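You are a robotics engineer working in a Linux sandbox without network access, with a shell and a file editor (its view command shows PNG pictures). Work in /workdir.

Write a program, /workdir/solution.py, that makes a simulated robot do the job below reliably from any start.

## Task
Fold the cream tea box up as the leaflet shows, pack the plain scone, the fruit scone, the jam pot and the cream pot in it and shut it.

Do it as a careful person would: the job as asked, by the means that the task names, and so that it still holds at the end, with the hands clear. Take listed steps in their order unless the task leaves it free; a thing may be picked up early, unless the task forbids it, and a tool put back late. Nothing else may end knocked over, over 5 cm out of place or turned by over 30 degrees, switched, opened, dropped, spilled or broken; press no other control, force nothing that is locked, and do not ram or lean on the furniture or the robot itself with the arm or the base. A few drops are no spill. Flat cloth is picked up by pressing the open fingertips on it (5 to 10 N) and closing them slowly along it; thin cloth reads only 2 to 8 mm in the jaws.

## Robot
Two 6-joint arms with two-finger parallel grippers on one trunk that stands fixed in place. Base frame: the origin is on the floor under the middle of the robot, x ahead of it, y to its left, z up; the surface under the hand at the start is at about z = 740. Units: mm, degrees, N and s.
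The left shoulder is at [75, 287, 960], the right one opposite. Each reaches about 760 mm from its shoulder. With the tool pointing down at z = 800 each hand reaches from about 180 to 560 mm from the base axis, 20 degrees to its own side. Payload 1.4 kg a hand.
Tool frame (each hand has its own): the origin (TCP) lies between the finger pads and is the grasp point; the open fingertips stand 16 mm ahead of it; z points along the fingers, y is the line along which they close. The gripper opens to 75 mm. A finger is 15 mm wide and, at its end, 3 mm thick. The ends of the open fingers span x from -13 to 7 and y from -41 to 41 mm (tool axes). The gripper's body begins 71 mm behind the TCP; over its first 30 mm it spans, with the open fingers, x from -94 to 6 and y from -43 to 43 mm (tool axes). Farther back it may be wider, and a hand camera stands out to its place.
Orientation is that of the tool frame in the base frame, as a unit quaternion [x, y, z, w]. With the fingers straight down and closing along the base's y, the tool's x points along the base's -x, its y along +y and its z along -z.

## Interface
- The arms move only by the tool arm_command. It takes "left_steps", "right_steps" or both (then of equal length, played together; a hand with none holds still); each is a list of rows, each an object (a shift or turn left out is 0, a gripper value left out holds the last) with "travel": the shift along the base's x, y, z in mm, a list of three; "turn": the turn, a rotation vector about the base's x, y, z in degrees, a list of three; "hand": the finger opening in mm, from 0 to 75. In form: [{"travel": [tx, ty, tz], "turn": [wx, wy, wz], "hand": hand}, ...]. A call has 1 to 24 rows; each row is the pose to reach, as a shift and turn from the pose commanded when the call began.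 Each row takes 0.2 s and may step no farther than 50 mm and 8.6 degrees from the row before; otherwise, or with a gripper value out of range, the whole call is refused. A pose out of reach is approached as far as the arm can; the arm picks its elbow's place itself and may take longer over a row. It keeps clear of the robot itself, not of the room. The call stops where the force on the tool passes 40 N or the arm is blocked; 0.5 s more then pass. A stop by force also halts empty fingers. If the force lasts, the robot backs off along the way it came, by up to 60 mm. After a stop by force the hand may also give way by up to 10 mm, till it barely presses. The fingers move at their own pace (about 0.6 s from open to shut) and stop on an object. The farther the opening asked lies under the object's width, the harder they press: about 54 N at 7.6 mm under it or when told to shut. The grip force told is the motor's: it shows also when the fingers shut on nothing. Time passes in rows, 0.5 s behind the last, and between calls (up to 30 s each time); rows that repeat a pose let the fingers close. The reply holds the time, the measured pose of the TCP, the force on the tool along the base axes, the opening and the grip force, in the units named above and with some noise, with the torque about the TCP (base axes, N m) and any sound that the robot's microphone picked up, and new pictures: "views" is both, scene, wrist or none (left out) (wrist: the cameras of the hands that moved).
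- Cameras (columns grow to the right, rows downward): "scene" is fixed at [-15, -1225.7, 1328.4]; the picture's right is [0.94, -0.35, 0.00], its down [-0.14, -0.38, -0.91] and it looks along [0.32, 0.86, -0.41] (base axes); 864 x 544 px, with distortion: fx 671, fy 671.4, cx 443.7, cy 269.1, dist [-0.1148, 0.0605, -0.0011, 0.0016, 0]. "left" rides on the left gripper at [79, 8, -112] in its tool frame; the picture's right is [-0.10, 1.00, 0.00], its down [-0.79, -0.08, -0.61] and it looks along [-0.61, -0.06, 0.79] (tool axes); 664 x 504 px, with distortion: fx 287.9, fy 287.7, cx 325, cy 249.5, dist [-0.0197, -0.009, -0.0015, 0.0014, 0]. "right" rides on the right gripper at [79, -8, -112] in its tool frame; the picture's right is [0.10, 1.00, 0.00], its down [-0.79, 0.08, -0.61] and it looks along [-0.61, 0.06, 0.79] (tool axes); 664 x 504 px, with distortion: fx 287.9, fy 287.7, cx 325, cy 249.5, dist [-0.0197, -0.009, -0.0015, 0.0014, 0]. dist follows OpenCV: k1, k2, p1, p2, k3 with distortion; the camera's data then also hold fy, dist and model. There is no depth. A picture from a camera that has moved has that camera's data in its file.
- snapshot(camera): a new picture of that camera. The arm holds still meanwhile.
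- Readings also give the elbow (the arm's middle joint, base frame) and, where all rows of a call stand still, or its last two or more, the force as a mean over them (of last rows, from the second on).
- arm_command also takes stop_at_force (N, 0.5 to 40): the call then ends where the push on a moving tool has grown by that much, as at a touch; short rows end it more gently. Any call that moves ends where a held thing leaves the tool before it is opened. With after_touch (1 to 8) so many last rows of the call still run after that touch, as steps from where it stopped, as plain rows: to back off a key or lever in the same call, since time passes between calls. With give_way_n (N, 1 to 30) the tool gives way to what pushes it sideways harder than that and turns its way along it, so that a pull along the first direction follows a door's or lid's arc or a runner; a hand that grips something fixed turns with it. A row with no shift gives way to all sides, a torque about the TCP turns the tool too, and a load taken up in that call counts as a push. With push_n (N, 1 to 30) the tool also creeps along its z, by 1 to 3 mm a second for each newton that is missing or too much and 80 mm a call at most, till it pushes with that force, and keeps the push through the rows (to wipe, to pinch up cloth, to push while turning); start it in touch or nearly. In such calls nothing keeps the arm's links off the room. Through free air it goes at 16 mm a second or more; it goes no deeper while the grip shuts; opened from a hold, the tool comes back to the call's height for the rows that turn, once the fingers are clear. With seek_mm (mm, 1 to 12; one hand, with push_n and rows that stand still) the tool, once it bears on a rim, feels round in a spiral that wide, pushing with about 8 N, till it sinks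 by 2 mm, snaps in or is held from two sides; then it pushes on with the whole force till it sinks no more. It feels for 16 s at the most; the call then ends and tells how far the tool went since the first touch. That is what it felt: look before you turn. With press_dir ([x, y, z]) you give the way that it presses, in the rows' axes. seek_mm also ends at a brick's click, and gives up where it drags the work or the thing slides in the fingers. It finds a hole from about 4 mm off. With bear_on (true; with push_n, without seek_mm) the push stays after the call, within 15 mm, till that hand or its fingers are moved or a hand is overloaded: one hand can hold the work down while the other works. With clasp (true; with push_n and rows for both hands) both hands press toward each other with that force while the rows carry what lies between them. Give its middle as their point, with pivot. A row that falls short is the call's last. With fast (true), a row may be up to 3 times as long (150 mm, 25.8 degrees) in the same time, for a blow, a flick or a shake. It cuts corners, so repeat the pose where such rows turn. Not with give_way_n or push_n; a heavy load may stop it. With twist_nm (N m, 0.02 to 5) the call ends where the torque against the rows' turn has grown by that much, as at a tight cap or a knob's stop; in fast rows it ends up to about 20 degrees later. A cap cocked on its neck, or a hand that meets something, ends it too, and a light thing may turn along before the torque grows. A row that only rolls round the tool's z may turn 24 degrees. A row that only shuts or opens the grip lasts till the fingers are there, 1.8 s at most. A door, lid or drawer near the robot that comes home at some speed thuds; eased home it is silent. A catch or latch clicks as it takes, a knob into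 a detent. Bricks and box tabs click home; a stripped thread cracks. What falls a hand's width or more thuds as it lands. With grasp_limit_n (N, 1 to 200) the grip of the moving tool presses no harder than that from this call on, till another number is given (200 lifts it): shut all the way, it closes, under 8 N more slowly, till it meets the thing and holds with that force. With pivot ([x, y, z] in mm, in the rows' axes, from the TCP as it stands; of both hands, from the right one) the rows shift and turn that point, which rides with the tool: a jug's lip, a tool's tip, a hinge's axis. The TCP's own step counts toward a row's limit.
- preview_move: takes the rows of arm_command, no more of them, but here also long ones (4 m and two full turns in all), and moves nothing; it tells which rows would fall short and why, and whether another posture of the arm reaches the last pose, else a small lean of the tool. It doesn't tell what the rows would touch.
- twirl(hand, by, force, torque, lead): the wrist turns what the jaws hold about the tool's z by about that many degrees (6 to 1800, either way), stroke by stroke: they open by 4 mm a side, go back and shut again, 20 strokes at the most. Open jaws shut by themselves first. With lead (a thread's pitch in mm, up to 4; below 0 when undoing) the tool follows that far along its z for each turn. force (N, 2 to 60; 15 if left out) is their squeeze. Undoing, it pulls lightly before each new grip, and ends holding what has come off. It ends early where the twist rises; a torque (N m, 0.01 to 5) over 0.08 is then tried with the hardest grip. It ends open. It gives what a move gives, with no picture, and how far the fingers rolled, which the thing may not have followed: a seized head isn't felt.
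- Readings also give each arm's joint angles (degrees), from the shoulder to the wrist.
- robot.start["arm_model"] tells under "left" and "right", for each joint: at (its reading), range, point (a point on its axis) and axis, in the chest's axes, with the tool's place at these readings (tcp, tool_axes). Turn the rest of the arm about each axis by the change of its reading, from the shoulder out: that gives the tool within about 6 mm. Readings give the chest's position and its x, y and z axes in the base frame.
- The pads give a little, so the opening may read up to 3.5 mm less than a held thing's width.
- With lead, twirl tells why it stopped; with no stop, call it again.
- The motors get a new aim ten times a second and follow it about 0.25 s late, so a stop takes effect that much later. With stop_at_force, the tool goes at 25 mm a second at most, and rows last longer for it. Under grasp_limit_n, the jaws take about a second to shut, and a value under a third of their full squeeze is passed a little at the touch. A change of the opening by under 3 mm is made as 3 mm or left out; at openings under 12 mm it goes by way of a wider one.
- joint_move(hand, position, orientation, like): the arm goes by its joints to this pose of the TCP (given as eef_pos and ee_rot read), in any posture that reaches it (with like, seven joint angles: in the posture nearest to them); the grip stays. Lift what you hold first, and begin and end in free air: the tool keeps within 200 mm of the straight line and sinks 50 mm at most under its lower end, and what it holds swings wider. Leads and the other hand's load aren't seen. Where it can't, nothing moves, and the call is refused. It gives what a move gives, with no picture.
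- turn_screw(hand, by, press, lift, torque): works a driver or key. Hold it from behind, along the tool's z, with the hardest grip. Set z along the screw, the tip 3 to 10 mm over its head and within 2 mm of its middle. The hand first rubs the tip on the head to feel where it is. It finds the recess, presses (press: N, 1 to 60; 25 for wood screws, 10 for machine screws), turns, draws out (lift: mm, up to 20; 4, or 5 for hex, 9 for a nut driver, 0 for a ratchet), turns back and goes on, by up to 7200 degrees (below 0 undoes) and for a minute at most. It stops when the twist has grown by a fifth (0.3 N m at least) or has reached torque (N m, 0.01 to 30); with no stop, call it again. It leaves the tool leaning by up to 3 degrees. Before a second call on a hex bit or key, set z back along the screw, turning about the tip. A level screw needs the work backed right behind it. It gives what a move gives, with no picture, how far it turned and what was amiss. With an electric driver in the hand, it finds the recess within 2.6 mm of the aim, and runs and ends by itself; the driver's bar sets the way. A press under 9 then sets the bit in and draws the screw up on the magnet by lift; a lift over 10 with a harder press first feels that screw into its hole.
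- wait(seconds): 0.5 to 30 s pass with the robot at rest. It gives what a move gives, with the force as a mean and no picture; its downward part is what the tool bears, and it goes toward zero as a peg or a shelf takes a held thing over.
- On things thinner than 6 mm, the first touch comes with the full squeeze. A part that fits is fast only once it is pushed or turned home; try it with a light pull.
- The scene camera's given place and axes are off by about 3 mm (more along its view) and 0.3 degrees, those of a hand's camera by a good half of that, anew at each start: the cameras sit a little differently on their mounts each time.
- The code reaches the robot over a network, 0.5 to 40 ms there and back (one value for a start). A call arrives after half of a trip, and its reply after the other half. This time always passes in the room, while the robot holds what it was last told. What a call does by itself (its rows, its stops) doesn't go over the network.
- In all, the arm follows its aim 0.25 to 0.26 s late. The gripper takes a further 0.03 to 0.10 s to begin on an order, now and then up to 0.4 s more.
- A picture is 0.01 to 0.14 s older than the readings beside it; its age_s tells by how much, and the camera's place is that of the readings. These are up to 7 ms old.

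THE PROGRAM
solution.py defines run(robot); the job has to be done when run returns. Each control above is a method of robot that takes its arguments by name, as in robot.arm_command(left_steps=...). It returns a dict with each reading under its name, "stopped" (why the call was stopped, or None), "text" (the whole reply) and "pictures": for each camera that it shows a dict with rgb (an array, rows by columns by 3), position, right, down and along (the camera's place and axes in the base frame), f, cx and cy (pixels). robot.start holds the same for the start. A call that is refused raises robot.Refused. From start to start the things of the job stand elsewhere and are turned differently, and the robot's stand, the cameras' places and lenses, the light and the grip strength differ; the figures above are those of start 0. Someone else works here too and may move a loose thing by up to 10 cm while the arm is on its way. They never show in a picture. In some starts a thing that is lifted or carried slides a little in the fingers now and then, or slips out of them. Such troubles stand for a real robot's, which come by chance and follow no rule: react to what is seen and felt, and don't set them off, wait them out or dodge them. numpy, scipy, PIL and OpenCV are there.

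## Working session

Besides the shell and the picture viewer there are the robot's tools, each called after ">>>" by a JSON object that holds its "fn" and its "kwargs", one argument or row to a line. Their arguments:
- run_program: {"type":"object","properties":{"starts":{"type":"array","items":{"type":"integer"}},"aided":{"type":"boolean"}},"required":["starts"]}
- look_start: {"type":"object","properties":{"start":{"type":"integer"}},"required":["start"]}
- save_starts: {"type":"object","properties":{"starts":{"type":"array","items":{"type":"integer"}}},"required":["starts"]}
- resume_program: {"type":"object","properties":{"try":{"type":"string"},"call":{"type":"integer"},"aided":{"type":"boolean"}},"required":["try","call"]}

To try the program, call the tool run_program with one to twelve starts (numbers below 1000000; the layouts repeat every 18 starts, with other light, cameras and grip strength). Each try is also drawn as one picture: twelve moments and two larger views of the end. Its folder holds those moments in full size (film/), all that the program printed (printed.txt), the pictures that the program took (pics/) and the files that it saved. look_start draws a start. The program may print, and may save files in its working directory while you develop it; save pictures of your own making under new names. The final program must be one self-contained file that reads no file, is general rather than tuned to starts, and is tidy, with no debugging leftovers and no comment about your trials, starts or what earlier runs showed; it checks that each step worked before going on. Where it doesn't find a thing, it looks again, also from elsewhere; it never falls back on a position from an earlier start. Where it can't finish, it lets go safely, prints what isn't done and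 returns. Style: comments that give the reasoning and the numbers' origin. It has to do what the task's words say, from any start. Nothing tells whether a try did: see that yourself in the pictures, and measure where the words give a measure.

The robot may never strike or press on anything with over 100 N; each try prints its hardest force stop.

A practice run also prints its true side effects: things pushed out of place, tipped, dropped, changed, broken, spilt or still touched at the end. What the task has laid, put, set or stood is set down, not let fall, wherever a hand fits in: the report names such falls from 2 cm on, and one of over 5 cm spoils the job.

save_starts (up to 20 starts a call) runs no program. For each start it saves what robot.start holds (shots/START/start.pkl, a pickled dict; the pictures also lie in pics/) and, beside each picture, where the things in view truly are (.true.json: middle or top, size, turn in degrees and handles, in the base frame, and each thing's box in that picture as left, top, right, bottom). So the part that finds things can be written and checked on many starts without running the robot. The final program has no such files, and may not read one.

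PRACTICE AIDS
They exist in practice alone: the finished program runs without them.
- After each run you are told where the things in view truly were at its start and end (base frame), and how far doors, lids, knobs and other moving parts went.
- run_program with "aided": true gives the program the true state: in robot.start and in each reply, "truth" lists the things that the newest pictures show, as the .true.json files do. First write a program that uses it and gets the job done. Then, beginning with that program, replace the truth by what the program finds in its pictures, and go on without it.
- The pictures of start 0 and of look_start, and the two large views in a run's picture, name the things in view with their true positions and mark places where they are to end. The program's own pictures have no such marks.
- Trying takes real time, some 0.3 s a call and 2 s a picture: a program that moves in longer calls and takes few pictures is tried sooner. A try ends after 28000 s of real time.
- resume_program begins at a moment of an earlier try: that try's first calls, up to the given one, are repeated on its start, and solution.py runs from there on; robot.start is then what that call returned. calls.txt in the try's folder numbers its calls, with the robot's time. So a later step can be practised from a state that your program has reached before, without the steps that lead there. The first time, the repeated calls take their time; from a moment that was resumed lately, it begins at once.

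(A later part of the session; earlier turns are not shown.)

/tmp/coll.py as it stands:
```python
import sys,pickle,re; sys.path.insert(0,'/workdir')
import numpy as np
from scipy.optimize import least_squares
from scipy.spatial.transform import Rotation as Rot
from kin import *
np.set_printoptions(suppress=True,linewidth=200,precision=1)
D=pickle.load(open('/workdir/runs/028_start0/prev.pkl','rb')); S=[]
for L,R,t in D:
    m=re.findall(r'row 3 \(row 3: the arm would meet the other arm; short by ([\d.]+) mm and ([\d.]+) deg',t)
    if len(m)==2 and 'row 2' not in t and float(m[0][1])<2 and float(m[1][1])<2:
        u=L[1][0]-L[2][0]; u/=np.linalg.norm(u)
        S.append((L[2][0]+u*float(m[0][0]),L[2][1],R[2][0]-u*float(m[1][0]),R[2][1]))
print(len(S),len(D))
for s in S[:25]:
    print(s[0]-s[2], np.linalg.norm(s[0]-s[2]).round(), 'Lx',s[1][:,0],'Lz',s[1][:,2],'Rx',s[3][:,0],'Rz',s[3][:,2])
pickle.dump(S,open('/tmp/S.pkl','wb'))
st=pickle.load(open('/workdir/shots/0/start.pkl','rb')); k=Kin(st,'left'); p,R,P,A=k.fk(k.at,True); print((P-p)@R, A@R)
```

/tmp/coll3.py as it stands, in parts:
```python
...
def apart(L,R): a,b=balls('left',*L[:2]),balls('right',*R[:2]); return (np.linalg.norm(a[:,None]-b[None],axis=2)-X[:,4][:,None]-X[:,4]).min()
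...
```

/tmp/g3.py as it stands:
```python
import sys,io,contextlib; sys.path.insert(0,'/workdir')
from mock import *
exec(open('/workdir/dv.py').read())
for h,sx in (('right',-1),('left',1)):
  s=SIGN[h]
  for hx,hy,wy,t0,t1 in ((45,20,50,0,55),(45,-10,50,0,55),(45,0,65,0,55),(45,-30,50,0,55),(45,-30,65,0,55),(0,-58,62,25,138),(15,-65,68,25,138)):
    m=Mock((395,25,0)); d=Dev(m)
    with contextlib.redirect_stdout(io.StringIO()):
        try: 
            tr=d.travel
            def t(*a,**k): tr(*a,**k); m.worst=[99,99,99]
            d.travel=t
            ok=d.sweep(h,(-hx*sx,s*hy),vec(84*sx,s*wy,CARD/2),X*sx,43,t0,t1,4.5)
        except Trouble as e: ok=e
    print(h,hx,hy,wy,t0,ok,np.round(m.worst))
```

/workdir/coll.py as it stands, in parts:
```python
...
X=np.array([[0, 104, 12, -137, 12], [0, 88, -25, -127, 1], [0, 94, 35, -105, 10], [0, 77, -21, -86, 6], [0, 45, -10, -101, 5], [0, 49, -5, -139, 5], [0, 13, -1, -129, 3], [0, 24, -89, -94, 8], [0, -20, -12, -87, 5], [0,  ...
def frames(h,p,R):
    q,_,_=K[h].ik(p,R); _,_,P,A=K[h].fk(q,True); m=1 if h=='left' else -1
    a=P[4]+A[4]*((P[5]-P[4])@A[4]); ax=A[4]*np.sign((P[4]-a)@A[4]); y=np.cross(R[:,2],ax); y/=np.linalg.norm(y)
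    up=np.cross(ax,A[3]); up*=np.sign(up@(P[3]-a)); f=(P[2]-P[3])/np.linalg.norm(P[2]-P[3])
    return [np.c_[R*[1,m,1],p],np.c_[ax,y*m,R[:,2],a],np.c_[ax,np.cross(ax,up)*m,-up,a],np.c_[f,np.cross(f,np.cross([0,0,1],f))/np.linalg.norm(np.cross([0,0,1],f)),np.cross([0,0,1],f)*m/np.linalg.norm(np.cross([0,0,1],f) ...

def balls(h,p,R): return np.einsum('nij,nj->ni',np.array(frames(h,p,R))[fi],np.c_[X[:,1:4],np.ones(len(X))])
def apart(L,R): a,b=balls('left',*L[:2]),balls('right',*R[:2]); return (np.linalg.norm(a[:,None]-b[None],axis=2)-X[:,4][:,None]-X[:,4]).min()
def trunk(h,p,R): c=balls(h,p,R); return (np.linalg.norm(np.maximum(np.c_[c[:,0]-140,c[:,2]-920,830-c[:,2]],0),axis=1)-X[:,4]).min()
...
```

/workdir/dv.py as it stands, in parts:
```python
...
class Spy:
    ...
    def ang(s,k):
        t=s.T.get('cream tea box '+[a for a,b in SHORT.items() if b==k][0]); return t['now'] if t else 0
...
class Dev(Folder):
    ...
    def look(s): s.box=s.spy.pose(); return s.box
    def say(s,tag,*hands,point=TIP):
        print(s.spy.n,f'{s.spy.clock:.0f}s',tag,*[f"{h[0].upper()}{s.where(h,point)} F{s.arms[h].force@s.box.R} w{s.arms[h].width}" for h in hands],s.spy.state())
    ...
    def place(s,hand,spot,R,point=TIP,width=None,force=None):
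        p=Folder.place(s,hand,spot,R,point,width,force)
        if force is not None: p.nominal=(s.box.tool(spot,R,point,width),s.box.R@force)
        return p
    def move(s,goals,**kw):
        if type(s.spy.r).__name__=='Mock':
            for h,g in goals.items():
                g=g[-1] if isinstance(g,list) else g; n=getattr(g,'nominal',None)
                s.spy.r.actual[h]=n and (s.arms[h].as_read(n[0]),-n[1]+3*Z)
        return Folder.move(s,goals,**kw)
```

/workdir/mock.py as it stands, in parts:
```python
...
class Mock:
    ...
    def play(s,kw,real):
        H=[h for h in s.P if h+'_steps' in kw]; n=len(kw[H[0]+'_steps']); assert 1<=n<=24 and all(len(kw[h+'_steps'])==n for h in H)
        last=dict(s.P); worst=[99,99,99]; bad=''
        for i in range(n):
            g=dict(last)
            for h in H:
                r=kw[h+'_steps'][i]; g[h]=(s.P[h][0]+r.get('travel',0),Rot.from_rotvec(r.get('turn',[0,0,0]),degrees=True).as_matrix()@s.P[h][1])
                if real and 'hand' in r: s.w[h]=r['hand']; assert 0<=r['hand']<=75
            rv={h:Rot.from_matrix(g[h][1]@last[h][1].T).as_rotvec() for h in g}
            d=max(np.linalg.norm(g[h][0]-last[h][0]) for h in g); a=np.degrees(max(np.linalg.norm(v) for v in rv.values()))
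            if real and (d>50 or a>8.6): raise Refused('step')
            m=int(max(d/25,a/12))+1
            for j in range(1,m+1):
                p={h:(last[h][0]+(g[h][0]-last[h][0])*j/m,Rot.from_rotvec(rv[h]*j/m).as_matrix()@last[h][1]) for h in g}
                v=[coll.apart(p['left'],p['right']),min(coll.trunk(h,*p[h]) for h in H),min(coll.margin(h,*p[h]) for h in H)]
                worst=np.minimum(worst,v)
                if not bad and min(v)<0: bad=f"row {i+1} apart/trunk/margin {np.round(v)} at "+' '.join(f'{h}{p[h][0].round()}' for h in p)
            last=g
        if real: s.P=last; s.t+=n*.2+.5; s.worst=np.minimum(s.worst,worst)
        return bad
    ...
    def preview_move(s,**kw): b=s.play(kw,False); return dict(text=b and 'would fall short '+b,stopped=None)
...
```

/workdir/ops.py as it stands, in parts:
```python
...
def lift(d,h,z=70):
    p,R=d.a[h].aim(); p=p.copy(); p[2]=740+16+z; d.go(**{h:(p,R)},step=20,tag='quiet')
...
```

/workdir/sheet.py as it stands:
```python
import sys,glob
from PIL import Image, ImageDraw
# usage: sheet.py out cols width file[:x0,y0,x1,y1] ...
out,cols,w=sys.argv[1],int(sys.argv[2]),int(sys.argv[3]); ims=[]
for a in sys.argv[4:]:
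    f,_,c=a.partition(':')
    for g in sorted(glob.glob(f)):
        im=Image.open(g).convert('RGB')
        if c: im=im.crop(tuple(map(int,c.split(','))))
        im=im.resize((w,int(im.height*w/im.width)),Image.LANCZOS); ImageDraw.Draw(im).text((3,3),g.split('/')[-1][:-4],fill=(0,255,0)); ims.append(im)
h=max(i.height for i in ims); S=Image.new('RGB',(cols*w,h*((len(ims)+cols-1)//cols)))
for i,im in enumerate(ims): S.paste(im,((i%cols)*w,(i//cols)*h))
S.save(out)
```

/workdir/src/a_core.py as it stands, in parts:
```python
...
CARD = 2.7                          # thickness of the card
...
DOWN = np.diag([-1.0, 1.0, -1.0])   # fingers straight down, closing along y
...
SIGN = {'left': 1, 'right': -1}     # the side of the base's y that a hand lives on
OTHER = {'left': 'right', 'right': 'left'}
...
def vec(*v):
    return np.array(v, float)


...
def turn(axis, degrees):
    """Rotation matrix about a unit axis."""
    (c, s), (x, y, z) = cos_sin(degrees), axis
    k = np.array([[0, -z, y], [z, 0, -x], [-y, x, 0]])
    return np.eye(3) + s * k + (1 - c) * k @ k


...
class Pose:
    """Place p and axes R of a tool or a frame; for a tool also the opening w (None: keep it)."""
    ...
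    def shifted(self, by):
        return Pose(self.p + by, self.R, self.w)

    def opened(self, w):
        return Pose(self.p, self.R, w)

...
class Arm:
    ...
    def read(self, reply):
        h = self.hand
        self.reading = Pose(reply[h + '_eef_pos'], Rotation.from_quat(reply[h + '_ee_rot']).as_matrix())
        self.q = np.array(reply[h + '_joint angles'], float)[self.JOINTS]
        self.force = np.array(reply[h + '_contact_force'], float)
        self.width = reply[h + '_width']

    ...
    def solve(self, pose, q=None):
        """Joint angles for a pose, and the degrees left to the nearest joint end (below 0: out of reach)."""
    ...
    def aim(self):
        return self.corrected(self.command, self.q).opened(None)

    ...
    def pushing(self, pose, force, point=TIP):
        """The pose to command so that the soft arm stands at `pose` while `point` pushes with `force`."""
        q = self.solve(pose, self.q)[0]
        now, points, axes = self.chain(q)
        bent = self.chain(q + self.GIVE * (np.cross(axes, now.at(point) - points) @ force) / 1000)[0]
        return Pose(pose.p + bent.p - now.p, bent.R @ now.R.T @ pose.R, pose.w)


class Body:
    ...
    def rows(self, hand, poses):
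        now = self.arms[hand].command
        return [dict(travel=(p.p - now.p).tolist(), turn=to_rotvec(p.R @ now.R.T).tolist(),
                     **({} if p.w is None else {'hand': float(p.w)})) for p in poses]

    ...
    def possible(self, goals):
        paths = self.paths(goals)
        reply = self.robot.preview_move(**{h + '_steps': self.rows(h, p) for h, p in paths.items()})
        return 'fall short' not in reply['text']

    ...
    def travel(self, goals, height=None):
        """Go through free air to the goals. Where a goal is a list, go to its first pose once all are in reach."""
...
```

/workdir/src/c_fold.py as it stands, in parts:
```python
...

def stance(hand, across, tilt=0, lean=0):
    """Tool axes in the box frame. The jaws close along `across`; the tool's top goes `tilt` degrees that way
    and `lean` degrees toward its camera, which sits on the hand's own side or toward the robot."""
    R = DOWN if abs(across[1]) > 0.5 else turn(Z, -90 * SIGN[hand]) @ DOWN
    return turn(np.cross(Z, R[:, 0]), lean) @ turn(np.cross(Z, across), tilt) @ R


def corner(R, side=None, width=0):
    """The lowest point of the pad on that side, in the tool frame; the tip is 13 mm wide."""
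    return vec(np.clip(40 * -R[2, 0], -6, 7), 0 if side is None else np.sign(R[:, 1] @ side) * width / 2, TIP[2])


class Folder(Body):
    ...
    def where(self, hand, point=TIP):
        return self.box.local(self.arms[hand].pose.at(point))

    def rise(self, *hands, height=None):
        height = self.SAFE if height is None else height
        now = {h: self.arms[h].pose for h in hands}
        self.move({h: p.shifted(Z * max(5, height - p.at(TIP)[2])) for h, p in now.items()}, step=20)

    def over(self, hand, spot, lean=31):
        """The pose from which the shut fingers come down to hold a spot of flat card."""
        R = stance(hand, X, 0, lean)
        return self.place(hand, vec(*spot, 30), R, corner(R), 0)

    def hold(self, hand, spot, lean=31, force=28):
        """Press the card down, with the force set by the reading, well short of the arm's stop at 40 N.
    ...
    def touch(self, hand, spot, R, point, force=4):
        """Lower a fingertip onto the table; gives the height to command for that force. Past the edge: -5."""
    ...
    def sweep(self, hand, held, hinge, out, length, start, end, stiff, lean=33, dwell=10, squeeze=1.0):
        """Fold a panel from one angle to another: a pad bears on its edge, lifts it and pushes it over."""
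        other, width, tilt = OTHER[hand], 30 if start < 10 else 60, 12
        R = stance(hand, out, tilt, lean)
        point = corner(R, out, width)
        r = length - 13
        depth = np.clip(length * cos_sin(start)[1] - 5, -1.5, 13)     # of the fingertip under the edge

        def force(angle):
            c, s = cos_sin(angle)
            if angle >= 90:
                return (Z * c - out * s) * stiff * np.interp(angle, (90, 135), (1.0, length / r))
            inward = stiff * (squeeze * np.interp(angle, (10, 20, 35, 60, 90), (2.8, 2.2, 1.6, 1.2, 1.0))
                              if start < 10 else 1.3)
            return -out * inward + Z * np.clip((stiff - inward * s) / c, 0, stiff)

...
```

>>> {"fn": "run_program", "kwargs": {
  "starts": [0],
  "aided": true
}}

```text
start 0: the program ran to its end; ended at 10 s after 64 calls; force stops 0; side effects: none; picture: runs/039_start0/film.png
truly, at the start (base frame, mm): cream tea box middle [443.0, 8.0, 741.0], turned 176.0 degrees; plain scone middle [447.0, 347.0, 760.0], turned 157.0 degrees; cream tea box inside top [442.0, 6.0, 743.0], turned 176.0 degrees; fruit scone middle [530.0, 312.0, 760.0], turned -163.0 degrees; jam pot middle [465.0, -460.0, 760.0], turned 110.0 degrees; cream pot middle [380.0, -490.0, 759.0], turned 110.0 degrees; cream tea box right back ear middle [330.0, -95.0, 741.0], turned to 0.0 degrees (shut 90.0, open 0.0); cream tea box right lid wing middle [333.0, -205.0, 741.0], turned to 0.0 degrees (shut 90.0, open 0.0); cream tea box right front ear middle [344.0, 127.0, 741.0], turned to -0.0 degrees (shut 90.0, open 0.0); cream tea box right side middle [337.0, 15.0, 741.0], turned to 0.0 degrees (shut 90.0, open 0.0); cream tea box lid middle [429.0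, -208.0, 741.0], turned to 0.0 degrees (shut 90.0, open 0.0); cream tea box back wall middle [436.0, -103.0, 741.0], turned to -0.0 degrees (shut 90.0, open 0.0); cream tea box front wall middle [450.0, 118.0, 741.0], turned to -0.0 degrees (shut 90.0, open 0.0); cream tea box wall top middle [451.0, 143.0, 741.0], turned to 0.0 degrees (shut 90.0, open 0.0); cream tea box lid flap middle [423.0, -309.0, 741.0], turned to 0.0 degrees (shut 90.0, open 0.0); cream tea box inner wall middle [453.0, 168.0, 741.0], turned to 0.0 degrees (shut 90.0, open 0.0)
truly, at the end (base frame, mm): cream tea box middle [443.0, 8.0, 741.0], turned 176.0 degrees; plain scone middle [447.0, 347.0, 760.0], turned 157.0 degrees; cream tea box inside top [442.0, 6.0, 743.0], turned 176.0 degrees; fruit scone middle [530.0, 312.0, 760.0], turned -163.0 degrees; jam pot middle [465.0, -460.0, 760.0], turned 110.0 degrees; cream pot middle [380.0, -490.0, 759.0], turned 110.0 degrees; cream tea box front wall middle [450.0, 118.0, 741.0], turned to -0.0 degrees (shut 90.0, open 0.0); cream tea box right back ear middle [330.0, -95.0, 741.0], turned to 0.0 degrees (shut 90.0, open 0.0); cream tea box wall top middle [451.0, 143.0, 741.0], turned to 0.0 degrees (shut 90.0, open 0.0); cream tea box inner wall middle [453.0, 168.0, 741.0], turned to 0.0 degrees (shut 90.0, open 0.0); cream tea box right lid wing middle [333.0, -205.0, 741.0], turned to 0.0 degrees (shut 90.0, open 0.0); cream tea box right front ear middle [344.0, 127.0, 741.0], turned to -0.0 degrees (shut 90.0, open 0.0); cream tea box back wall middle [436.0, -103.0, 741.0], turned to -0.0 degrees (shut 90.0, open 0.0); cream tea box left front ear middle [555.0, 114.0, 741.0], turned to -0.0 degrees (shut 90.0, open 0.0);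 cream tea box lid middle [429.0, -208.0, 741.0], turned to 0.0 degrees (shut 90.0, open 0.0); cream tea box right side middle [337.0, 15.0, 741.0], turned to 0.0 degrees (shut 90.0, open 0.0)
truly, parts that move: cream tea box right back ear turns from 90 (shut) to 0 (open) degrees: 0 at the start, 0 to 0 on the way, 0 at the end; cream tea box right lid wing turns from 90 (shut) to 0 (open) degrees: 0 at the start, 0 to 0 on the way, 0 at the end; cream tea box right front ear turns from 90 (shut) to 0 (open) degrees: -0 at the start, -0 to -0 on the way, -0 at the end; cream tea box right side turns from 90 (shut) to 0 (open) degrees: 0 at the start, 0 to 0 on the way, 0 at the end; cream tea box lid turns from 90 (shut) to 0 (open) degrees: 0 at the start, 0 to 0 on the way, 0 at the end; cream tea box back wall turns from 90 (shut) to 0 (open) degrees: -0 at the start, -0 to -0 on the way, -0 at the end; cream tea box front wall turns from 90 (shut) to 0 (open) degrees: -0 at the start, -0 to -0 on the way, -0 at the end; cream tea box wall top turns from 90 (shut) to 0 (open) degrees: 0 at the start, 0 to 0 on the way, 0 at the end
apart 75 75 30 42 -4
apart 75 75 80 42 5
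trunk 75 0 252 17
trunk 75 40 252 -6
trunk 75 68 248 -8
apart 0 30 30 42 -4
apart 0 30 80 42 5
trunk 30 0 232 7
trunk 30 40 230 -8
trunk 30 68 224 -8
```

```bash
cd /workdir; cat > solution.py <<'E'
def run(robot):
    exec(open('/workdir/dv.py').read(),globals())
    import sys; sys.path.insert(0,'/workdir'); import coll
    d=Dev(robot); d.box=Pose((385,25,770),np.eye(3))
    d.spy.__class__.__getattr__=lambda s,k:getattr(s.r,k)
    def bis(f,lo,hi):
        for i in range(6):
            m=(lo+hi)/2
            if f(m): hi=m
            else: lo=m
        f(hi); return round(hi)
    RL=stance('left',X,0,31); RR=stance('right',-X,12,33)
    d.travel({'left':d.place('left',vec(45,120,70),RL,corner(RL),75),'right':d.place('right',vec(-60,-200,70),RR,corner(RR),75)})
    L=d.place('left',vec(45,-50,3),RL,corner(RL)); R=d.place('right',vec(25,-50,3),RR,corner(RR))
    print(robot.preview_move(left_steps=d.rows('left',[L,L]),right_steps=d.rows('right',[R.shifted(-Y*150),R]))['text'])
    for wl,wr in ((75,75),(0,30)):
        for sep in (30,80):
            L=d.place('left',vec(45,-50+sep,3),RL,corner(RL),wl)
            d.move({'left':L,'right':d.arms['right'].aim.opened(wr)},rest=4,step=30)
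            def f(x):
                R=d.place('right',vec(45-x,-50,20),RR,corner(RR))
                f.c=coll.apart((L.p,L.R),(R.p,R.R))
                return d.possible({'right':[R.shifted(-Y*150),R]})
            print('apart',wl,wr,sep,bis(f,40,168),round(f.c))
E
python3 mock.py | tail
```

```text
would fall short row 2 apart/trunk/margin [ -1. 152.  50.] at left[430. -23. 790.] right[ 407. -113.  790.]
apart 75 75 30 104 -1
apart 75 75 80 42 5
apart 0 30 30 104 -1
apart 0 30 80 42 5
worst [54. 55.  3.] time 10.900000000000002
```

>>> {"fn": "run_program", "kwargs": {
  "starts": [0],
  "aided": true
}}

```text
start 0: the program ran to its end; ended at 13 s after 35 calls; force stops 0; side effects: none; picture: runs/040_start0/film.png
truly, at the start (base frame, mm): cream tea box middle [443.0, 8.0, 741.0], turned 176.0 degrees; plain scone middle [447.0, 347.0, 760.0], turned 157.0 degrees; cream tea box inside top [442.0, 6.0, 743.0], turned 176.0 degrees; fruit scone middle [530.0, 312.0, 760.0], turned -163.0 degrees; jam pot middle [465.0, -460.0, 760.0], turned 110.0 degrees; cream pot middle [380.0, -490.0, 759.0], turned 110.0 degrees; cream tea box right back ear middle [330.0, -95.0, 741.0], turned to 0.0 degrees (shut 90.0, open 0.0); cream tea box right lid wing middle [333.0, -205.0, 741.0], turned to 0.0 degrees (shut 90.0, open 0.0); cream tea box right front ear middle [344.0, 127.0, 741.0], turned to -0.0 degrees (shut 90.0, open 0.0); cream tea box right side middle [337.0, 15.0, 741.0], turned to 0.0 degrees (shut 90.0, open 0.0); cream tea box lid middle [429.0, -208.0, 741.0], turned to 0.0 degrees (shut 90.0, open 0.0); cream tea box back wall middle [436.0, -103.0, 741.0], turned to -0.0 degrees (shut 90.0, open 0.0); cream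 tea box front wall middle [450.0, 118.0, 741.0], turned to -0.0 degrees (shut 90.0, open 0.0); cream tea box wall top middle [451.0, 143.0, 741.0], turned to 0.0 degrees (shut 90.0, open 0.0); cream tea box lid flap middle [423.0, -309.0, 741.0], turned to 0.0 degrees (shut 90.0, open 0.0); cream tea box inner wall middle [453.0, 168.0, 741.0], turned to 0.0 degrees (shut 90.0, open 0.0)
truly, at the end (base frame, mm): cream tea box middle [443.0, 8.0, 741.0], turned 176.0 degrees; plain scone middle [447.0, 347.0, 760.0], turned 157.0 degrees; cream tea box inside top [442.0, 6.0, 743.0], turned 176.0 degrees; fruit scone middle [530.0, 312.0, 760.0], turned -163.0 degrees; jam pot middle [465.0, -460.0, 760.0], turned 110.0 degrees; cream pot middle [380.0, -490.0, 759.0], turned 110.0 degrees; cream tea box front wall middle [450.0, 118.0, 741.0], turned to -0.0 degrees (shut 90.0, open 0.0); cream tea box wall top middle [451.0, 143.0, 741.0], turned to 0.0 degrees (shut 90.0, open 0.0); cream tea box right side middle [337.0, 15.0, 741.0], turned to 0.0 degrees (shut 90.0, open 0.0); cream tea box right lid wing middle [333.0, -205.0, 741.0], turned to 0.0 degrees (shut 90.0, open 0.0); cream tea box right front ear middle [344.0, 127.0, 741.0], turned to -0.0 degrees (shut 90.0, open 0.0); cream tea box inner wall middle [453.0, 168.0, 741.0], turned to 0.0 degrees (shut 90.0, open 0.0); cream tea box left side middle [548.0, 1.0, 741.0], turned to 0.0 degrees (shut 90.0, open 0.0); cream tea box right back ear middle [330.0, -95.0, 741.0], turned to 0.0 degrees (shut 90.0, open 0.0); cream tea box left front ear middle [555.0, 114.0, 741.0], turned to -0.0 degrees (shut 90.0, open 0.0); cream tea box lid middle [429.0, -208.0, 741.0], turned to 0.0 degrees (shut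 90.0, open 0.0)
truly, parts that move: cream tea box right back ear turns from 90 (shut) to 0 (open) degrees: 0 at the start, 0 to 0 on the way, 0 at the end; cream tea box right lid wing turns from 90 (shut) to 0 (open) degrees: 0 at the start, 0 to 0 on the way, 0 at the end; cream tea box right front ear turns from 90 (shut) to 0 (open) degrees: -0 at the start, -0 to -0 on the way, -0 at the end; cream tea box right side turns from 90 (shut) to 0 (open) degrees: 0 at the start, 0 to 0 on the way, 0 at the end; cream tea box lid turns from 90 (shut) to 0 (open) degrees: 0 at the start, 0 to 0 on the way, 0 at the end; cream tea box back wall turns from 90 (shut) to 0 (open) degrees: -0 at the start, -0 to -0 on the way, -0 at the end; cream tea box front wall turns from 90 (shut) to 0 (open) degrees: -0 at the start, -0 to -0 on the way, -0 at the end; cream tea box wall top turns from 90 (shut) to 0 (open) degrees: 0 at the start, 0 to 0 on the way, 0 at the end
right hand would fall short: row 2 (row 2: the arm would meet the other arm; short by 8.0 mm and 0.0 degrees; another posture of the arm reaches the last pose)
apart 75 75 30 42 -4
apart 75 75 80 42 5
apart 0 30 30 42 -4
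apart 0 30 80 42 5
```

```bash
cd /workdir; ls runs/040_start0/film runs/037_start0/film; python3 sheet.py /tmp/a.png 2 700 'runs/037_start0/film/*1[01]*'
```

```text
runs/037_start0/film:
00_0s.png
01_0s.png
02_8s.png
03_8s.png
04_14s.png
05_14s.png
06_19s.png
07_19s.png
08_24s.png
09_24s.png
10_27s.png
11_27s.png

runs/040_start0/film:
00_0s.png
01_0s.png
02_6s.png
03_6s.png
04_6s.png
05_6s.png
06_12s.png
07_12s.png
08_12s.png
09_12s.png
10_13s.png
11_13s.png
```

View /workdir/runs/037_start0/film.png

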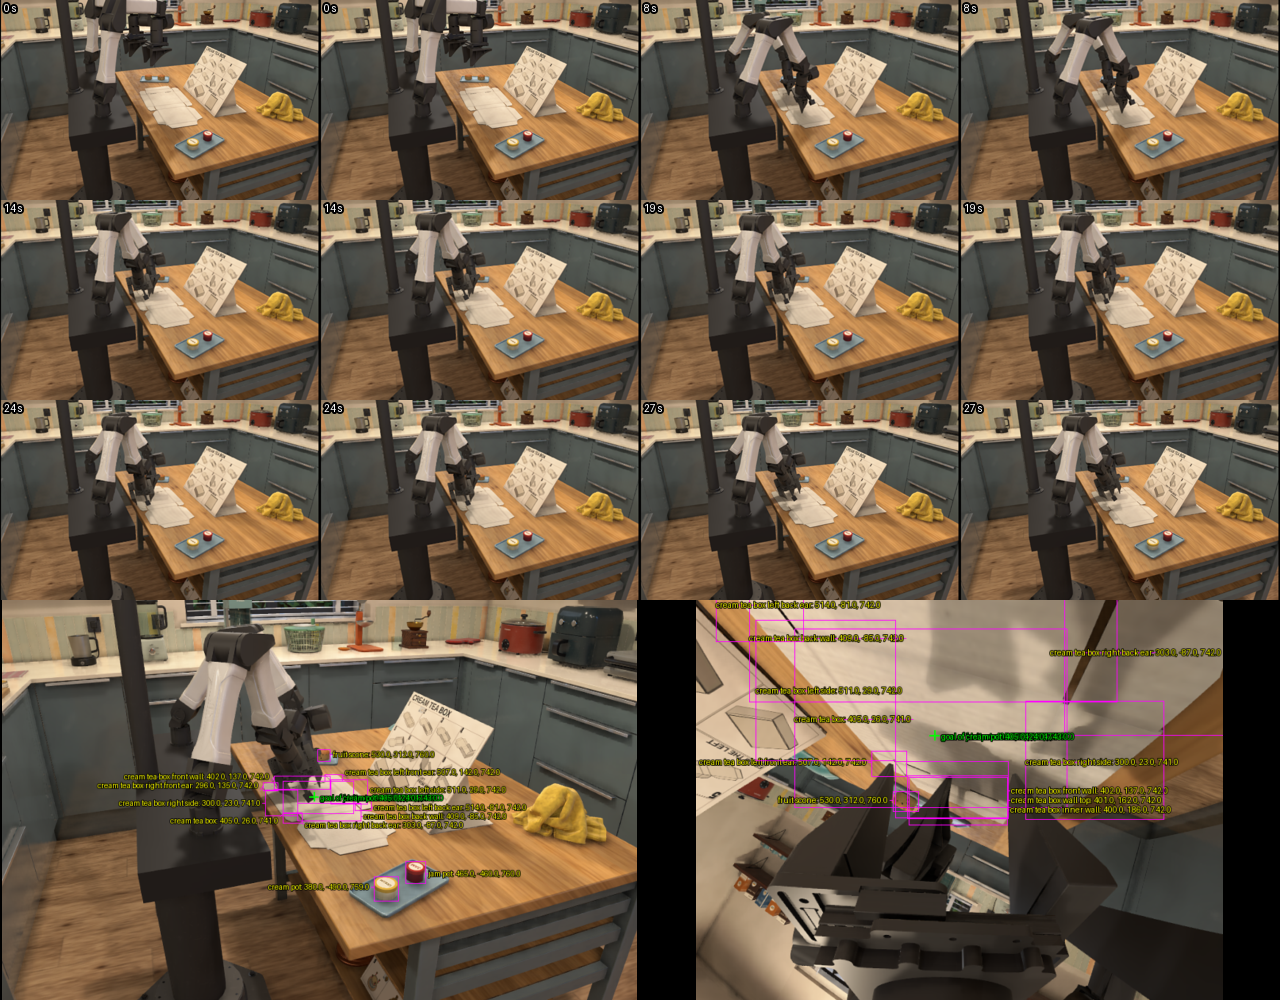

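```bash
cd /workdir; python3 - <<'E'
s=open('coll.py').read()
s=s.replace("def balls(h,p,R): return np.einsum('nij,nj->ni',np.array(frames(h,p,R))[fi],np.c_[X[:,1:4],np.ones(len(X))])",
"""W={'left':75,'right':75}
def balls(h,p,R):
    P=X[:,1:4].copy(); k=(fi==0)&(P[:,0]<30)&(np.abs(P[:,1])>20)
    P[k,1]=np.sign(P[k,1])*np.maximum(np.abs(P[k,1])-(75-W[h])/2,np.where(P[k,2]<-70,np.minimum(45,np.abs(P[k,1])),0))
    return np.einsum('nij,nj->ni',np.array(frames(h,p,R))[fi],np.c_[P,np.ones(len(X))])""")
open('coll.py','w').write(s)
s=open('mock.py').read()
s=s.replace("if real and 'hand' in r: s.w[h]=r['hand']; assert 0<=r['hand']<=75","if real and 'hand' in r: s.w[h]=r['hand']; assert 0<=r['hand']<=75\n                coll.W[h]=r.get('hand',s.w[h] if i==0 else coll.W[h])")
s=s.replace("min(coll.trunk(h,*p[h]) for h in H),","min(coll.trunk(h,*p[h]) for h in H)+5,")
open('mock.py','w').write(s)
E
sed -i 's/30 if start < 10 else 60/45 if start < 10 else 60/' src/c_fold.py; python3 /tmp/g3.py
cat > solution.py <<'E'
def run(robot):
    exec(open('/workdir/dv.py').read(),globals())
    d=Dev(robot)
    for h,sx,k in (('right',-1,'RS'),('left',1,'LS')):
        s=SIGN[h]
        for t in range(2):
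            ok=d.sweep(h,(-45*sx,-s*5),vec(84*sx,s*60,CARD/2),X*sx,43,0,55,4.5,dwell=2,squeeze=1+.2*t)
            d.rise('left','right'); d.look()
            if ok: break
        d.sweep(h,(0,-55*s),vec(84*sx,s*60,CARD/2),X*sx,43,max(12,d.spy.ang(k)),138,4.5)
        d.rise('left','right'); d.look()
    d.say('end')
E
python3 mock.py 397 26 -1 2>&1| grep -v '^[0-9]' | tail -4
```

```text
right 45 20 50 0 True [ 9. 36. 31.]
right 45 -10 50 0 True [14. 36. 31.]
right 45 0 65 0 True [16. 36. 28.]
right 45 -30 50 0 True [22. 36. 31.]
right 45 -30 65 0 True [32. 36. 28.]
right 0 -58 62 25 True [28. 38. 31.]
right 15 -65 68 25 True [40. 38. 30.]
left 45 20 50 0 True [39. 99.  5.]
left 45 -10 50 0 True [29. 99.  5.]
left 45 0 65 0 True [29. 99.  5.]
left 45 -30 50 0 True [31. 99.  5.]
left 45 -30 65 0 True [38. 99.  5.]
left 0 -58 62 25 True [32. 99. 18.]
left 15 -65 68 25 True [51. 99. 18.]
worst [16. 30.  2.] time 95.80000000000001
```

>>> {"fn": "resume_program", "kwargs": {
  "try": "036_start0",
  "call": 4,
  "aided": true
}}

```text
start 0: the program crashed; ended at 102 s after 58 calls; force stops 1, the hardest at 40 N; side effects: tea carton is still touched; picture: runs/041_start0/film.png
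truly, at the start (base frame, mm): cream tea box middle [443.0, 8.0, 741.0], turned 176.0 degrees; plain scone middle [447.0, 347.0, 760.0], turned 157.0 degrees; cream tea box inside top [442.0, 6.0, 743.0], turned 176.0 degrees; fruit scone middle [530.0, 312.0, 760.0], turned -163.0 degrees; jam pot middle [465.0, -460.0, 760.0], turned 110.0 degrees; cream pot middle [380.0, -490.0, 759.0], turned 110.0 degrees; cream tea box right back ear middle [330.0, -95.0, 741.0], turned to 0.0 degrees (shut 90.0, open 0.0); cream tea box right lid wing middle [333.0, -205.0, 741.0], turned to 0.0 degrees (shut 90.0, open 0.0); cream tea box right front ear middle [344.0, 127.0, 741.0], turned to -0.0 degrees (shut 90.0, open 0.0); cream tea box right side middle [337.0, 15.0, 741.0], turned to 0.0 degrees (shut 90.0, open 0.0); cream tea box lid middle [429.0, -208.0, 741.0], turned to 0.0 degrees (shut 90.0, open 0.0); cream tea box back wall middle [436.0, -103.0, 741.0], turned to -0.0 degrees (shut 90.0, open 0.0); cream tea box front wall middle [450.0, 118.0, 741.0], turned to -0.0 degrees (shut 90.0, open 0.0); cream tea box wall top middle [451.0, 143.0, 741.0], turned to 0.0 degrees (shut 90.0, open 0.0); cream tea box lid flap middle [423.0, -309.0, 741.0], turned to 0.0 degrees (shut 90.0, open 0.0); cream tea box inner wall middle [453.0, 168.0, 741.0], turned to 0.0 degrees (shut 90.0, open 0.0)
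truly, at the end (base frame, mm): cream tea box middle [354.0, 45.0, 741.0], turned -170.0 degrees; plain scone middle [447.0, 347.0, 760.0], turned 157.0 degrees; cream tea box inside top [354.0, 43.0, 743.0], turned -170.0 degrees; fruit scone middle [530.0, 312.0, 760.0], turned -163.0 degrees; jam pot middle [465.0, -460.0, 760.0], turned 110.0 degrees; cream pot middle [380.0, -490.0, 759.0], turned 110.0 degrees; cream tea box left side middle [458.0, 63.0, 742.0], turned to 0.4 degrees (shut 90.0, open 0.0); cream tea box right side middle [249.0, 27.0, 742.0], turned to 0.4 degrees (shut 90.0, open 0.0); cream tea box left front ear middle [439.0, 174.0, 742.0], turned to 0.2 degrees (shut 90.0, open 0.0); cream tea box back wall middle [372.0, -64.0, 742.0], turned to 0.0 degrees (shut 90.0, open 0.0); cream tea box right back ear middle [268.0, -81.0, 742.0], turned to 0.3 degrees (shut 90.0, open 0.0); cream tea box front wall middle [335.0, 154.0, 742.0], turned to 0.4 degrees (shut 90.0, open 0.0); cream tea box right front ear middle [231.0, 139.0, 742.0], turned to 0.5 degrees (shut 90.0, open 0.0); cream tea box wall top middle [331.0, 179.0, 742.0], turned to -0.0 degrees (shut 90.0, open 0.0); cream tea box inner wall middle [327.0, 203.0, 742.0], turned to 0.0 degrees (shut 90.0, open 0.0); cream tea box left back ear middle [476.0, -46.0, 742.0], turned to 0.6 degrees (shut 90.0, open 0.0)
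truly, parts that move: cream tea box right back ear turns from 90 (shut) to 0 (open) degrees: 0 at the start, 0 to 0.3 on the way, 0.3 at the end; cream tea box right lid wing turns from 90 (shut) to 0 (open) degrees: 0 at the start, 0 to 0.4 on the way, 0.4 at the end; cream tea box right front ear turns from 90 (shut) to 0 (open) degrees: -0 at the start, -0 to 0.5 on the way, 0.5 at the end; cream tea box right side turns from 90 (shut) to 0 (open) degrees: 0 at the start, 0 to 0.4 on the way, 0.4 at the end; cream tea box lid turns from 90 (shut) to 0 (open) degrees: 0 at the start, 0 to 0 on the way, -0 at the end; cream tea box back wall turns from 90 (shut) to 0 (open) degrees: -0 at the start, -0 to 0.1 on the way, 0 at the end; cream tea box front wall turns from 90 (shut) to 0 (open) degrees: -0 at the start, -0 to 0.4 on the way, 0.4 at the end; cream tea box wall top turns from 90 (shut) to 0 (open) degrees: 0 at the start, 0 to 0 on the way, -0 at the end
1.4] F[ 6.4  1.1 26.8] w0.0 box[397.  26.] -1.1 
9 23s lifted R[-79.7 -47.8  42.4] F[ 0.7  1.5 -0.6] w45.2 box[398.  26.] -1.1 
15 30s hold 23 L[36. 11. -7.] F[ 1.1  0.1 26.1] w0.0 box[387.  31.] 0.0 
20 36s touch -5.0 R[-134.3  -61.1   -6.4] F[0.6 0.  0.3] w45.2 box[387.  31.] 0.0 
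21 38s push R[-124.9  -61.7   -3.8] F[-19.   -1.5   1.7] w47.0 L[ 53.3  10.7 -10.6] F[ 9.7 -0.1 25.1] w0.0 box[387.  31.] 0.0 
22 41s lifted R[-73.  -47.9  45.2] F[0.2 0.  0.8] w45.2 box[387.  31.] 0.0 
28 47s hold 24 L[-8.8 62.7 -5.4] F[ 1.   0.2 27.3] w0.0 box[370.  38.] 1.7 
30 50s push R[-91.8 -44.   22.9] F[-0.5  0.  -2.5] w60.1 L[19.1 63.  -7.1] F[ 3.6 -0.1 25.7] w0.0 box[370.  38.] 1.7 
31 54s swept R[-45.6 -64.   23.4] F[-1.6 -2.3  1. ] w60.1 L[19.4 62.5 -6.8] F[ 2.7  1.5 23.7] w0.0 box[370.  38.] 1.7 
32 65s held R[-45.4 -63.8  23.6] F[-0.1 -0.5  1. ] w60.1 box[370.  38.] 1.7 
33 67s off R[-107.6  -60.5   56.1] F[-0.  -0.2 -1.8] w60.1 box[370.  38.] 1.7 
38 74s hold 25 R[-53.9 -16.9  -6.9] F[ 1.1  3.  24.7] w0.0 box[366.  42.] 2.3 
43 80s touch -5.4 L[134.1  60.1  -3. ] F[-1.8  1.1  6.8] w45.2 box[366.  42.] 2.3 
44 82s push L[117.1  59.9  -4.7] F[16.8  1.1  7.7] w46.4 R[-70.8 -13.8  -4.2] F[-6.7  0.1 27.5] w0.0 box[366.  42.] 2.3 
45 84s lifted L[72.2 68.1 23.4] F[-0.6  0.  -0.2] w45.4 box[364.  44.] 3.4 
51 91s hold 21 R[-54.1 -15.5  -6.3] F[-0.9 -1.3 26. ] w0.0 box[363.  40.] 4.0 
56 98s touch -7.1 L[133.9  58.   -2.8] F[-2.9  1.   4.9] w45.2 box[363.  40.] 4.0 
57 100s push L[115.1  57.4  -5.7] F[15.8  2.1 11.7] w46.6 R[-68.6 -12.8  -1.9] F[-6.9 -1.1 26. ] w0.0 box[363.  40.] 4.0 
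   ! 58 arm_command ['stops so far: 1, the hardest at 40 N', 'stopped in row 3 (right hand): the force on the tool passed its limit at 40 N (the readings are from after the stop); the commanded pose is now the measured one']
Traceback (most recent call last):
  File "solution.py", line 7, in run
    ok=d.sweep(h,(-45*sx,-s*5),vec(84*sx,s*60,CARD/2),X*sx,43,0,55,4.5,dwell=2,squeeze=1+.2*t)
  File "<string>", line 107, in sweep
  File "<string>", line 56, in move
  File "<string>", line 223, in move
<run_path>.Trouble: stopped in row 3 (right hand): the force on the tool passed its limit at 40 N (the readings are from after the stop); the commanded pose is now the measured one
```

```bash
cd /workdir; head -5 runs/041_start0/printed.txt
```

```text
4 14s hold 24 L[35.6 13.1 -8.2] F[ 2.  -0.8 25.4] w0.0 box[397.  26.] -1.1 
7 18s touch -1.9 R[-133.9  -60.9   -0.7] F[-1.1  0.3  5. ] w45.2 box[397.  26.] -1.1 
8 21s push R[-118.9  -59.5    1.5] F[-17.3  -4.5   3.4] w46.4 L[ 53.7  11.7 -11.4] F[ 6.4  1.1 26.8] w0.0 box[397.  26.] -1.1 
9 23s lifted R[-79.7 -47.8  42.4] F[ 0.7  1.5 -0.6] w45.2 box[398.  26.] -1.1 
15 30s hold 23 L[36. 11. -7.] F[ 1.1  0.1 26.1] w0.0 box[387.  31.] 0.0 
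```

```bash
cd /workdir
python3 - <<'E'
s=open('src/c_fold.py').read()
a=s.index("def stance("); b=s.index("def corner(")
s=s[:a]+'''def stance(hand, across, tilt=0, lean=0, toe=0):
    """Tool axes in the box frame. The jaws close along `across`. The tool's top goes `lean` degrees toward its
    camera, which sits on the hand's own side or toward the robot, and `tilt` degrees the way of `across`;
    `toe` turns the camera's side away from it."""
    R = DOWN if abs(across[1]) > 0.5 else turn(Z, -90 * SIGN[hand]) @ DOWN
    return (turn(np.cross(Z, across), tilt) @ turn(np.cross(across, R[:, 0]), toe)
            @ turn(np.cross(Z, R[:, 0]), lean) @ R)


'''+s[b:]
open('src/c_fold.py','w').write(s)
E
cat > solution.py <<'E'
def run(robot):
    exec(open('/workdir/dv.py').read(),globals())
    d=Dev(robot); d.say=lambda *a,**k:None
    h='right'; a=d.arms[h]; out=-X; w=45
    R=stance(h,out,0,0); o=corner(R,out,w)
    d.travel({'left':d.over('left',(10,55)),h:d.place(h,vec(-134,-60,30),R,o,w)})
    br=d.hold('left',(10,55))
    for lean,toe,tilt,N in [(0,0,0,5),(0,0,8,5),(0,0,-8,5),(0,0,15,5),(0,15,4,5),(0,-15,4,5),(13,0,0,5),(13,10,0,5),(13,10,8,5),(13,25,4,5),(30,0,0,5),(30,0,10,5),(30,15,0,5),(30,15,10,5),(30,30,4,5),(30,15,-10,5)]:
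        d.look(); R=stance(h,out,tilt,lean,toe); o=corner(R,out,w)
        P=vec(-133,-60,0)
        d.move({h:d.place(h,P+14*Z,R,o)},twist=8)
        z=d.touch(h,P,R,o,6); P=vec(-127,-60,z)
        d.move({h:[d.place(h,P,R,o,force=X*N*k) for k in (0,.5,1)]},rest=1)
        s=f'{lean:3} {toe:3} {tilt:3} N{N} z{z:.1f} F{a.force@d.box.R} x{d.where(h,o)[0]:.0f} z{d.where(h,o)[2]:.1f}:'
        for dz in (4,7,9,11,13,15,17):
            d.move({h:d.place(h,P+Z*dz,R,o,force=X*N)},rest=0)
            p=d.where(h,o); s+=f" {p[2]:.1f}/{d.spy.ang('RS'):.1f}"
            if p[0]>-115: s+=' slip'; break
            if d.spy.ang('RS')>9: s+=' OK'; break
        d.move({h:[d.place(h,vec(-140,-60,d.where(h,o)[2]+4),R,o)]})
        print(s,f"rest {d.spy.ang('RS'):.1f}",d.box.p[:2])
E
python3 mock.py 397 26 -1 2>&1| tail -3
```

```text
 30  30   4 N5 z-5.0 F[-5.  0.  3.] x-127 z-5.2: -1.2/0.0 1.8/0.0 3.8/0.0 5.8/0.0 7.8/0.0 9.8/0.0 11.8/0.0 rest 0.0 [397.  26.]
 30  15 -10 N5 z-7.4 F[-5.  0.  3.] x-127 z-7.7: -3.7/0.0 -0.7/0.0 1.3/0.0 3.3/0.0 5.3/0.0 7.3/0.0 9.3/0.0 rest 0.0 [397.  26.]
worst [-10.  24.   3.] time 232.19999999999942
```

>>> {"fn": "resume_program", "kwargs": {
  "try": "036_start0",
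  "call": 4,
  "aided": true
}}

```text
start 0: the program ran to its end; ended at 181 s after 154 calls; force stops 0; side effects: tea carton is still touched; picture: runs/042_start0/film.png
truly, at the start (base frame, mm): cream tea box middle [443.0, 8.0, 741.0], turned 176.0 degrees; plain scone middle [447.0, 347.0, 760.0], turned 157.0 degrees; cream tea box inside top [442.0, 6.0, 743.0], turned 176.0 degrees; fruit scone middle [530.0, 312.0, 760.0], turned -163.0 degrees; jam pot middle [465.0, -460.0, 760.0], turned 110.0 degrees; cream pot middle [380.0, -490.0, 759.0], turned 110.0 degrees; cream tea box right back ear middle [330.0, -95.0, 741.0], turned to 0.0 degrees (shut 90.0, open 0.0); cream tea box right lid wing middle [333.0, -205.0, 741.0], turned to 0.0 degrees (shut 90.0, open 0.0); cream tea box right front ear middle [344.0, 127.0, 741.0], turned to -0.0 degrees (shut 90.0, open 0.0); cream tea box right side middle [337.0, 15.0, 741.0], turned to 0.0 degrees (shut 90.0, open 0.0); cream tea box lid middle [429.0, -208.0, 741.0], turned to 0.0 degrees (shut 90.0, open 0.0); cream tea box back wall middle [436.0, -103.0, 741.0], turned to -0.0 degrees (shut 90.0, open 0.0); cream tea box front wall middle [450.0, 118.0, 741.0], turned to -0.0 degrees (shut 90.0, open 0.0); cream tea box wall top middle [451.0, 143.0, 741.0], turned to 0.0 degrees (shut 90.0, open 0.0); cream tea box lid flap middle [423.0, -309.0, 741.0], turned to 0.0 degrees (shut 90.0, open 0.0); cream tea box inner wall middle [453.0, 168.0, 741.0], turned to 0.0 degrees (shut 90.0, open 0.0)
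truly, at the end (base frame, mm): cream tea box middle [399.0, 25.0, 741.0], turned 179.0 degrees; plain scone middle [447.0, 347.0, 760.0], turned 157.0 degrees; cream tea box inside top [399.0, 24.0, 743.0], turned 179.0 degrees; fruit scone middle [530.0, 312.0, 760.0], turned -163.0 degrees; jam pot middle [465.0, -460.0, 760.0], turned 110.0 degrees; cream pot middle [380.0, -490.0, 759.0], turned 110.0 degrees; cream tea box front wall middle [400.0, 136.0, 742.0], turned to 0.1 degrees (shut 90.0, open 0.0); cream tea box right side middle [294.0, 26.0, 742.0], turned to 0.2 degrees (shut 90.0, open 0.0); cream tea box right back ear middle [293.0, -84.0, 742.0], turned to 0.2 degrees (shut 90.0, open 0.0); cream tea box wall top middle [401.0, 161.0, 742.0], turned to -0.0 degrees (shut 90.0, open 0.0); cream tea box inner wall middle [401.0, 185.0, 742.0], turned to -0.0 degrees (shut 90.0, open 0.0); cream tea box left front ear middle [506.0, 137.0, 742.0], turned to 0.0 degrees (shut 90.0, open 0.0); cream tea box left side middle [505.0, 24.0, 742.0], turned to 0.1 degrees (shut 90.0, open 0.0); cream tea box right front ear middle [295.0, 139.0, 742.0], turned to 0.1 degrees (shut 90.0, open 0.0); cream tea box back wall middle [398.0, -85.0, 742.0], turned to 0.1 degrees (shut 90.0, open 0.0); cream tea box right lid wing middle [301.0, -193.0, 742.0], turned to 0.3 degrees (shut 90.0, open 0.0)
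truly, parts that move: cream tea box right back ear turns from 90 (shut) to 0 (open) degrees: 0 at the start, 0 to 0.2 on the way, 0.2 at the end; cream tea box right lid wing turns from 90 (shut) to 0 (open) degrees: 0 at the start, 0 to 0.4 on the way, 0.3 at the end; cream tea box right front ear turns from 90 (shut) to 0 (open) degrees: -0 at the start, -0 to 0.1 on the way, 0.1 at the end; cream tea box right side turns from 90 (shut) to 0 (open) degrees: 0 at the start, 0 to 7.2 on the way, 0.2 at the end; cream tea box lid turns from 90 (shut) to 0 (open) degrees: 0 at the start, 0 to 0 on the way, -0 at the end; cream tea box back wall turns from 90 (shut) to 0 (open) degrees: -0 at the start, -0 to 0.1 on the way, 0.1 at the end; cream tea box front wall turns from 90 (shut) to 0 (open) degrees: -0 at the start, -0 to 0.1 on the way, 0.1 at the end; cream tea box wall top turns from 90 (shut) to 0 (open) degrees: 0 at the start, 0 to 0 on the way, -0 at the end
  0   0   0 N5 z-3.8 F[-4.9 -1.7  4.2] x-123 z0.5: 1.4/0.0 3.4/0.0 slip rest 0.0 [397.  26.]
  0   0   8 N5 z-5.3 F[-5.2  0.7  7. ] x-127 z-1.2: -0.2/0.0 1.4/1.9 3.2/4.3 5.3/6.5 8.6/0.4 slip rest 0.4 [398.  26.]
  0   0  -8 N5 z2.1 F[-9.  -1.8  3.8] x-128 z7.5: 5.6/0.4 slip rest 0.4 [398.  26.]
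  0   0  15 N5 z-2.7 F[-6.  -2.8  0.6] x-123 z0.5: 1.4/1.1 4.4/4.7 8.5/0.6 slip rest 0.6 [398.  26.]
  0  15   4 N5 z-5.2 F[-5.   1.9  8.3] x-125 z-1.5: -0.4/0.4 1.8/2.6 3.6/5.1 5.4/6.4 9.4/0.4 slip rest 0.4 [398.  26.]
  0 -15   4 N5 z-5.0 F[-4.5  1.5  4.6] x-125 z-1.2: 0.1/1.3 2.1/3.8 3.9/5.8 5.7/0.4 8.3/0.4 slip rest 0.4 [398.  26.]
 13   0   0 N5 z-3.2 F[-9.2 -1.   8.7] x-128 z1.1: 1.9/-0.0 4.9/0.0 slip rest 0.0 [398.  26.]
 13  10   0 N5 z-1.8 F[-6.6 -2.   1.6] x-122 z1.0: 3.3/0.0 slip rest 0.0 [398.  26.]
 13  10   8 N5 z-3.2 F[-6.1 -0.3  2.2] x-122 z-0.4: 1.8/2.0 4.4/5.4 7.9/0.5 slip rest 0.5 [398.  25.]
 13  25   4 N5 z-5.1 F[-7.9 -1.7  9.4] x-125 z-1.5: -0.4/0.0 1.7/2.3 3.5/4.8 5.1/6.4 10.4/0.4 slip rest 0.4 [399.  25.]
 30   0   0 N5 z-2.9 F[-2.9 -3.4  6.2] x-114 z1.9: 5.5/0.0 slip rest 0.0 [399.  25.]
 30   0  10 N5 z0.0 F[-5.7 -0.3 -1.5] x-123 z1.5: 10.9/1.1 slip rest 1.1 [399.  25.]
 30  15   0 N5 z-1.7 F[0.9 1.5 0.3] x-100 z3.0: 6.2/0.0 slip rest 0.0 [399.  25.]
 30  15  10 N5 z-2.0 F[-5.3 -0.2  3.7] x-123 z0.1: 3.7/3.8 5.8/6.1 12.5/0.4 slip rest 0.4 [399.  25.]
 30  30   4 N5 z-4.4 F[-7.4 -2.3  5. ] x-123 z-0.9: 0.8/1.4 4.2/5.7 5.5/7.2 8.4/0.2 12.2/0.2 slip rest 0.2 [399.  25.]
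 30  15 -10 N5 z6.9 F[ 1.5 -0.3 -0.1] x-98 z6.4: 10.0/0.2 slip rest 0.2 [399.  25.]
```

```bash
cd /workdir
cat > solution.py <<'E'
def run(robot):
    exec(open('/workdir/dv.py').read(),globals())
    d=Dev(robot); d.say=lambda *a,**k:None
    for h,sx,k in (('right',-1,'RS'),('left',1,'LS')):
        a=d.arms[h]; out=X*sx; w=45; s=SIGN[h]; ot=OTHER[h]; d.look()
        R=stance(h,out,8,30,20); o=corner(R,out,w)
        d.travel({ot:d.over(ot,(-40*sx,-s*15)),h:d.place(h,vec(134*sx,60*s,30),R,o,w)})
        br=d.hold(ot,(-40*sx,-s*15))
        for lean,toe,tilt,N in [(30,20,8,9),(30,30,8,11),(30,10,8,11),(30,20,12,13),(30,20,6,7),(15,20,8,9),(5,0,8,9)]:
            d.look(); R=stance(h,out,tilt,lean,toe); o=corner(R,out,w)
            P=vec(133*sx,60*s,0)
            if a.solve(d.place(h,P+14*Z,R,o))[1]<1: continue
            d.move({h:d.place(h,P+14*Z,R,o)},twist=8)
            z=d.touch(h,P,R,o,5); P=vec(127*sx,60*s,z)
            d.move({h:[d.place(h,P,R,o,force=-out*N*k-Z*4*k) for k in (0,.33,.67,1)],ot:[br(out*N*k*.4) for k in (0,.33,.67,1)]},rest=1)
            t=f'{lean:3} {toe:3} {tilt:3} N{N} z{z:.1f} F{a.force@d.box.R} x{d.where(h,o)[0]:.0f} z{d.where(h,o)[2]:.1f}:'
            d.move({h:[d.place(h,P+Z*dz-out*dx,R,o,force=-out*N+Z*V) for dz,dx,V in ((3,0,0),(8,0,2.5),(14,1,2.5),(20,3,1.5))]},step=5,rest=1)
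            p=d.where(h,o); t+=f" {p} F{a.force@d.box.R} ang {d.spy.ang(k):.1f}"
            d.move({h:[d.place(h,vec(140*sx,60*s,20),R,o)],ot:br(0*Z)}); d.look()
            t+=f" rest {d.spy.ang(k):.1f}"
            R2=stance(h,out,8,30); o2=corner(R2,out,w)
            d.move({h:[d.place(h,vec(118*sx,60*s,20),R2,o2),d.place(h,vec(118*sx,60*s,2),R2,o2,force=-6*Z)]},rest=20,twist=8)
            d.move({h:[d.place(h,vec(118*sx,60*s,20),R2,o2)]})
            print(t,f"{d.spy.ang(k):.1f}",d.box.p[:2],round(d.box.yaw,1))
        d.move({ot:d.over(ot,(-40*sx,-s*15))})
E
python3 mock.py 397 26 -1 2>&1| tail -3
```

```text
   ! 162 arm_command ['MOCK row 6 apart/trunk/margin [ 98. 127.  -2.] at left[516.  74. 782.] right[318. -33. 733.]']
 15  20   8 N9 z-5.0 F[ 9. -0.  7.] x127 z-5.2: [123.7  60.4  14.8] F[ 9.  -0.   1.5] ang 0.0 rest 0.0 0.0 [397.  26.] -1.0
worst [-3. 37. -6.] time 283.79999999999995
```

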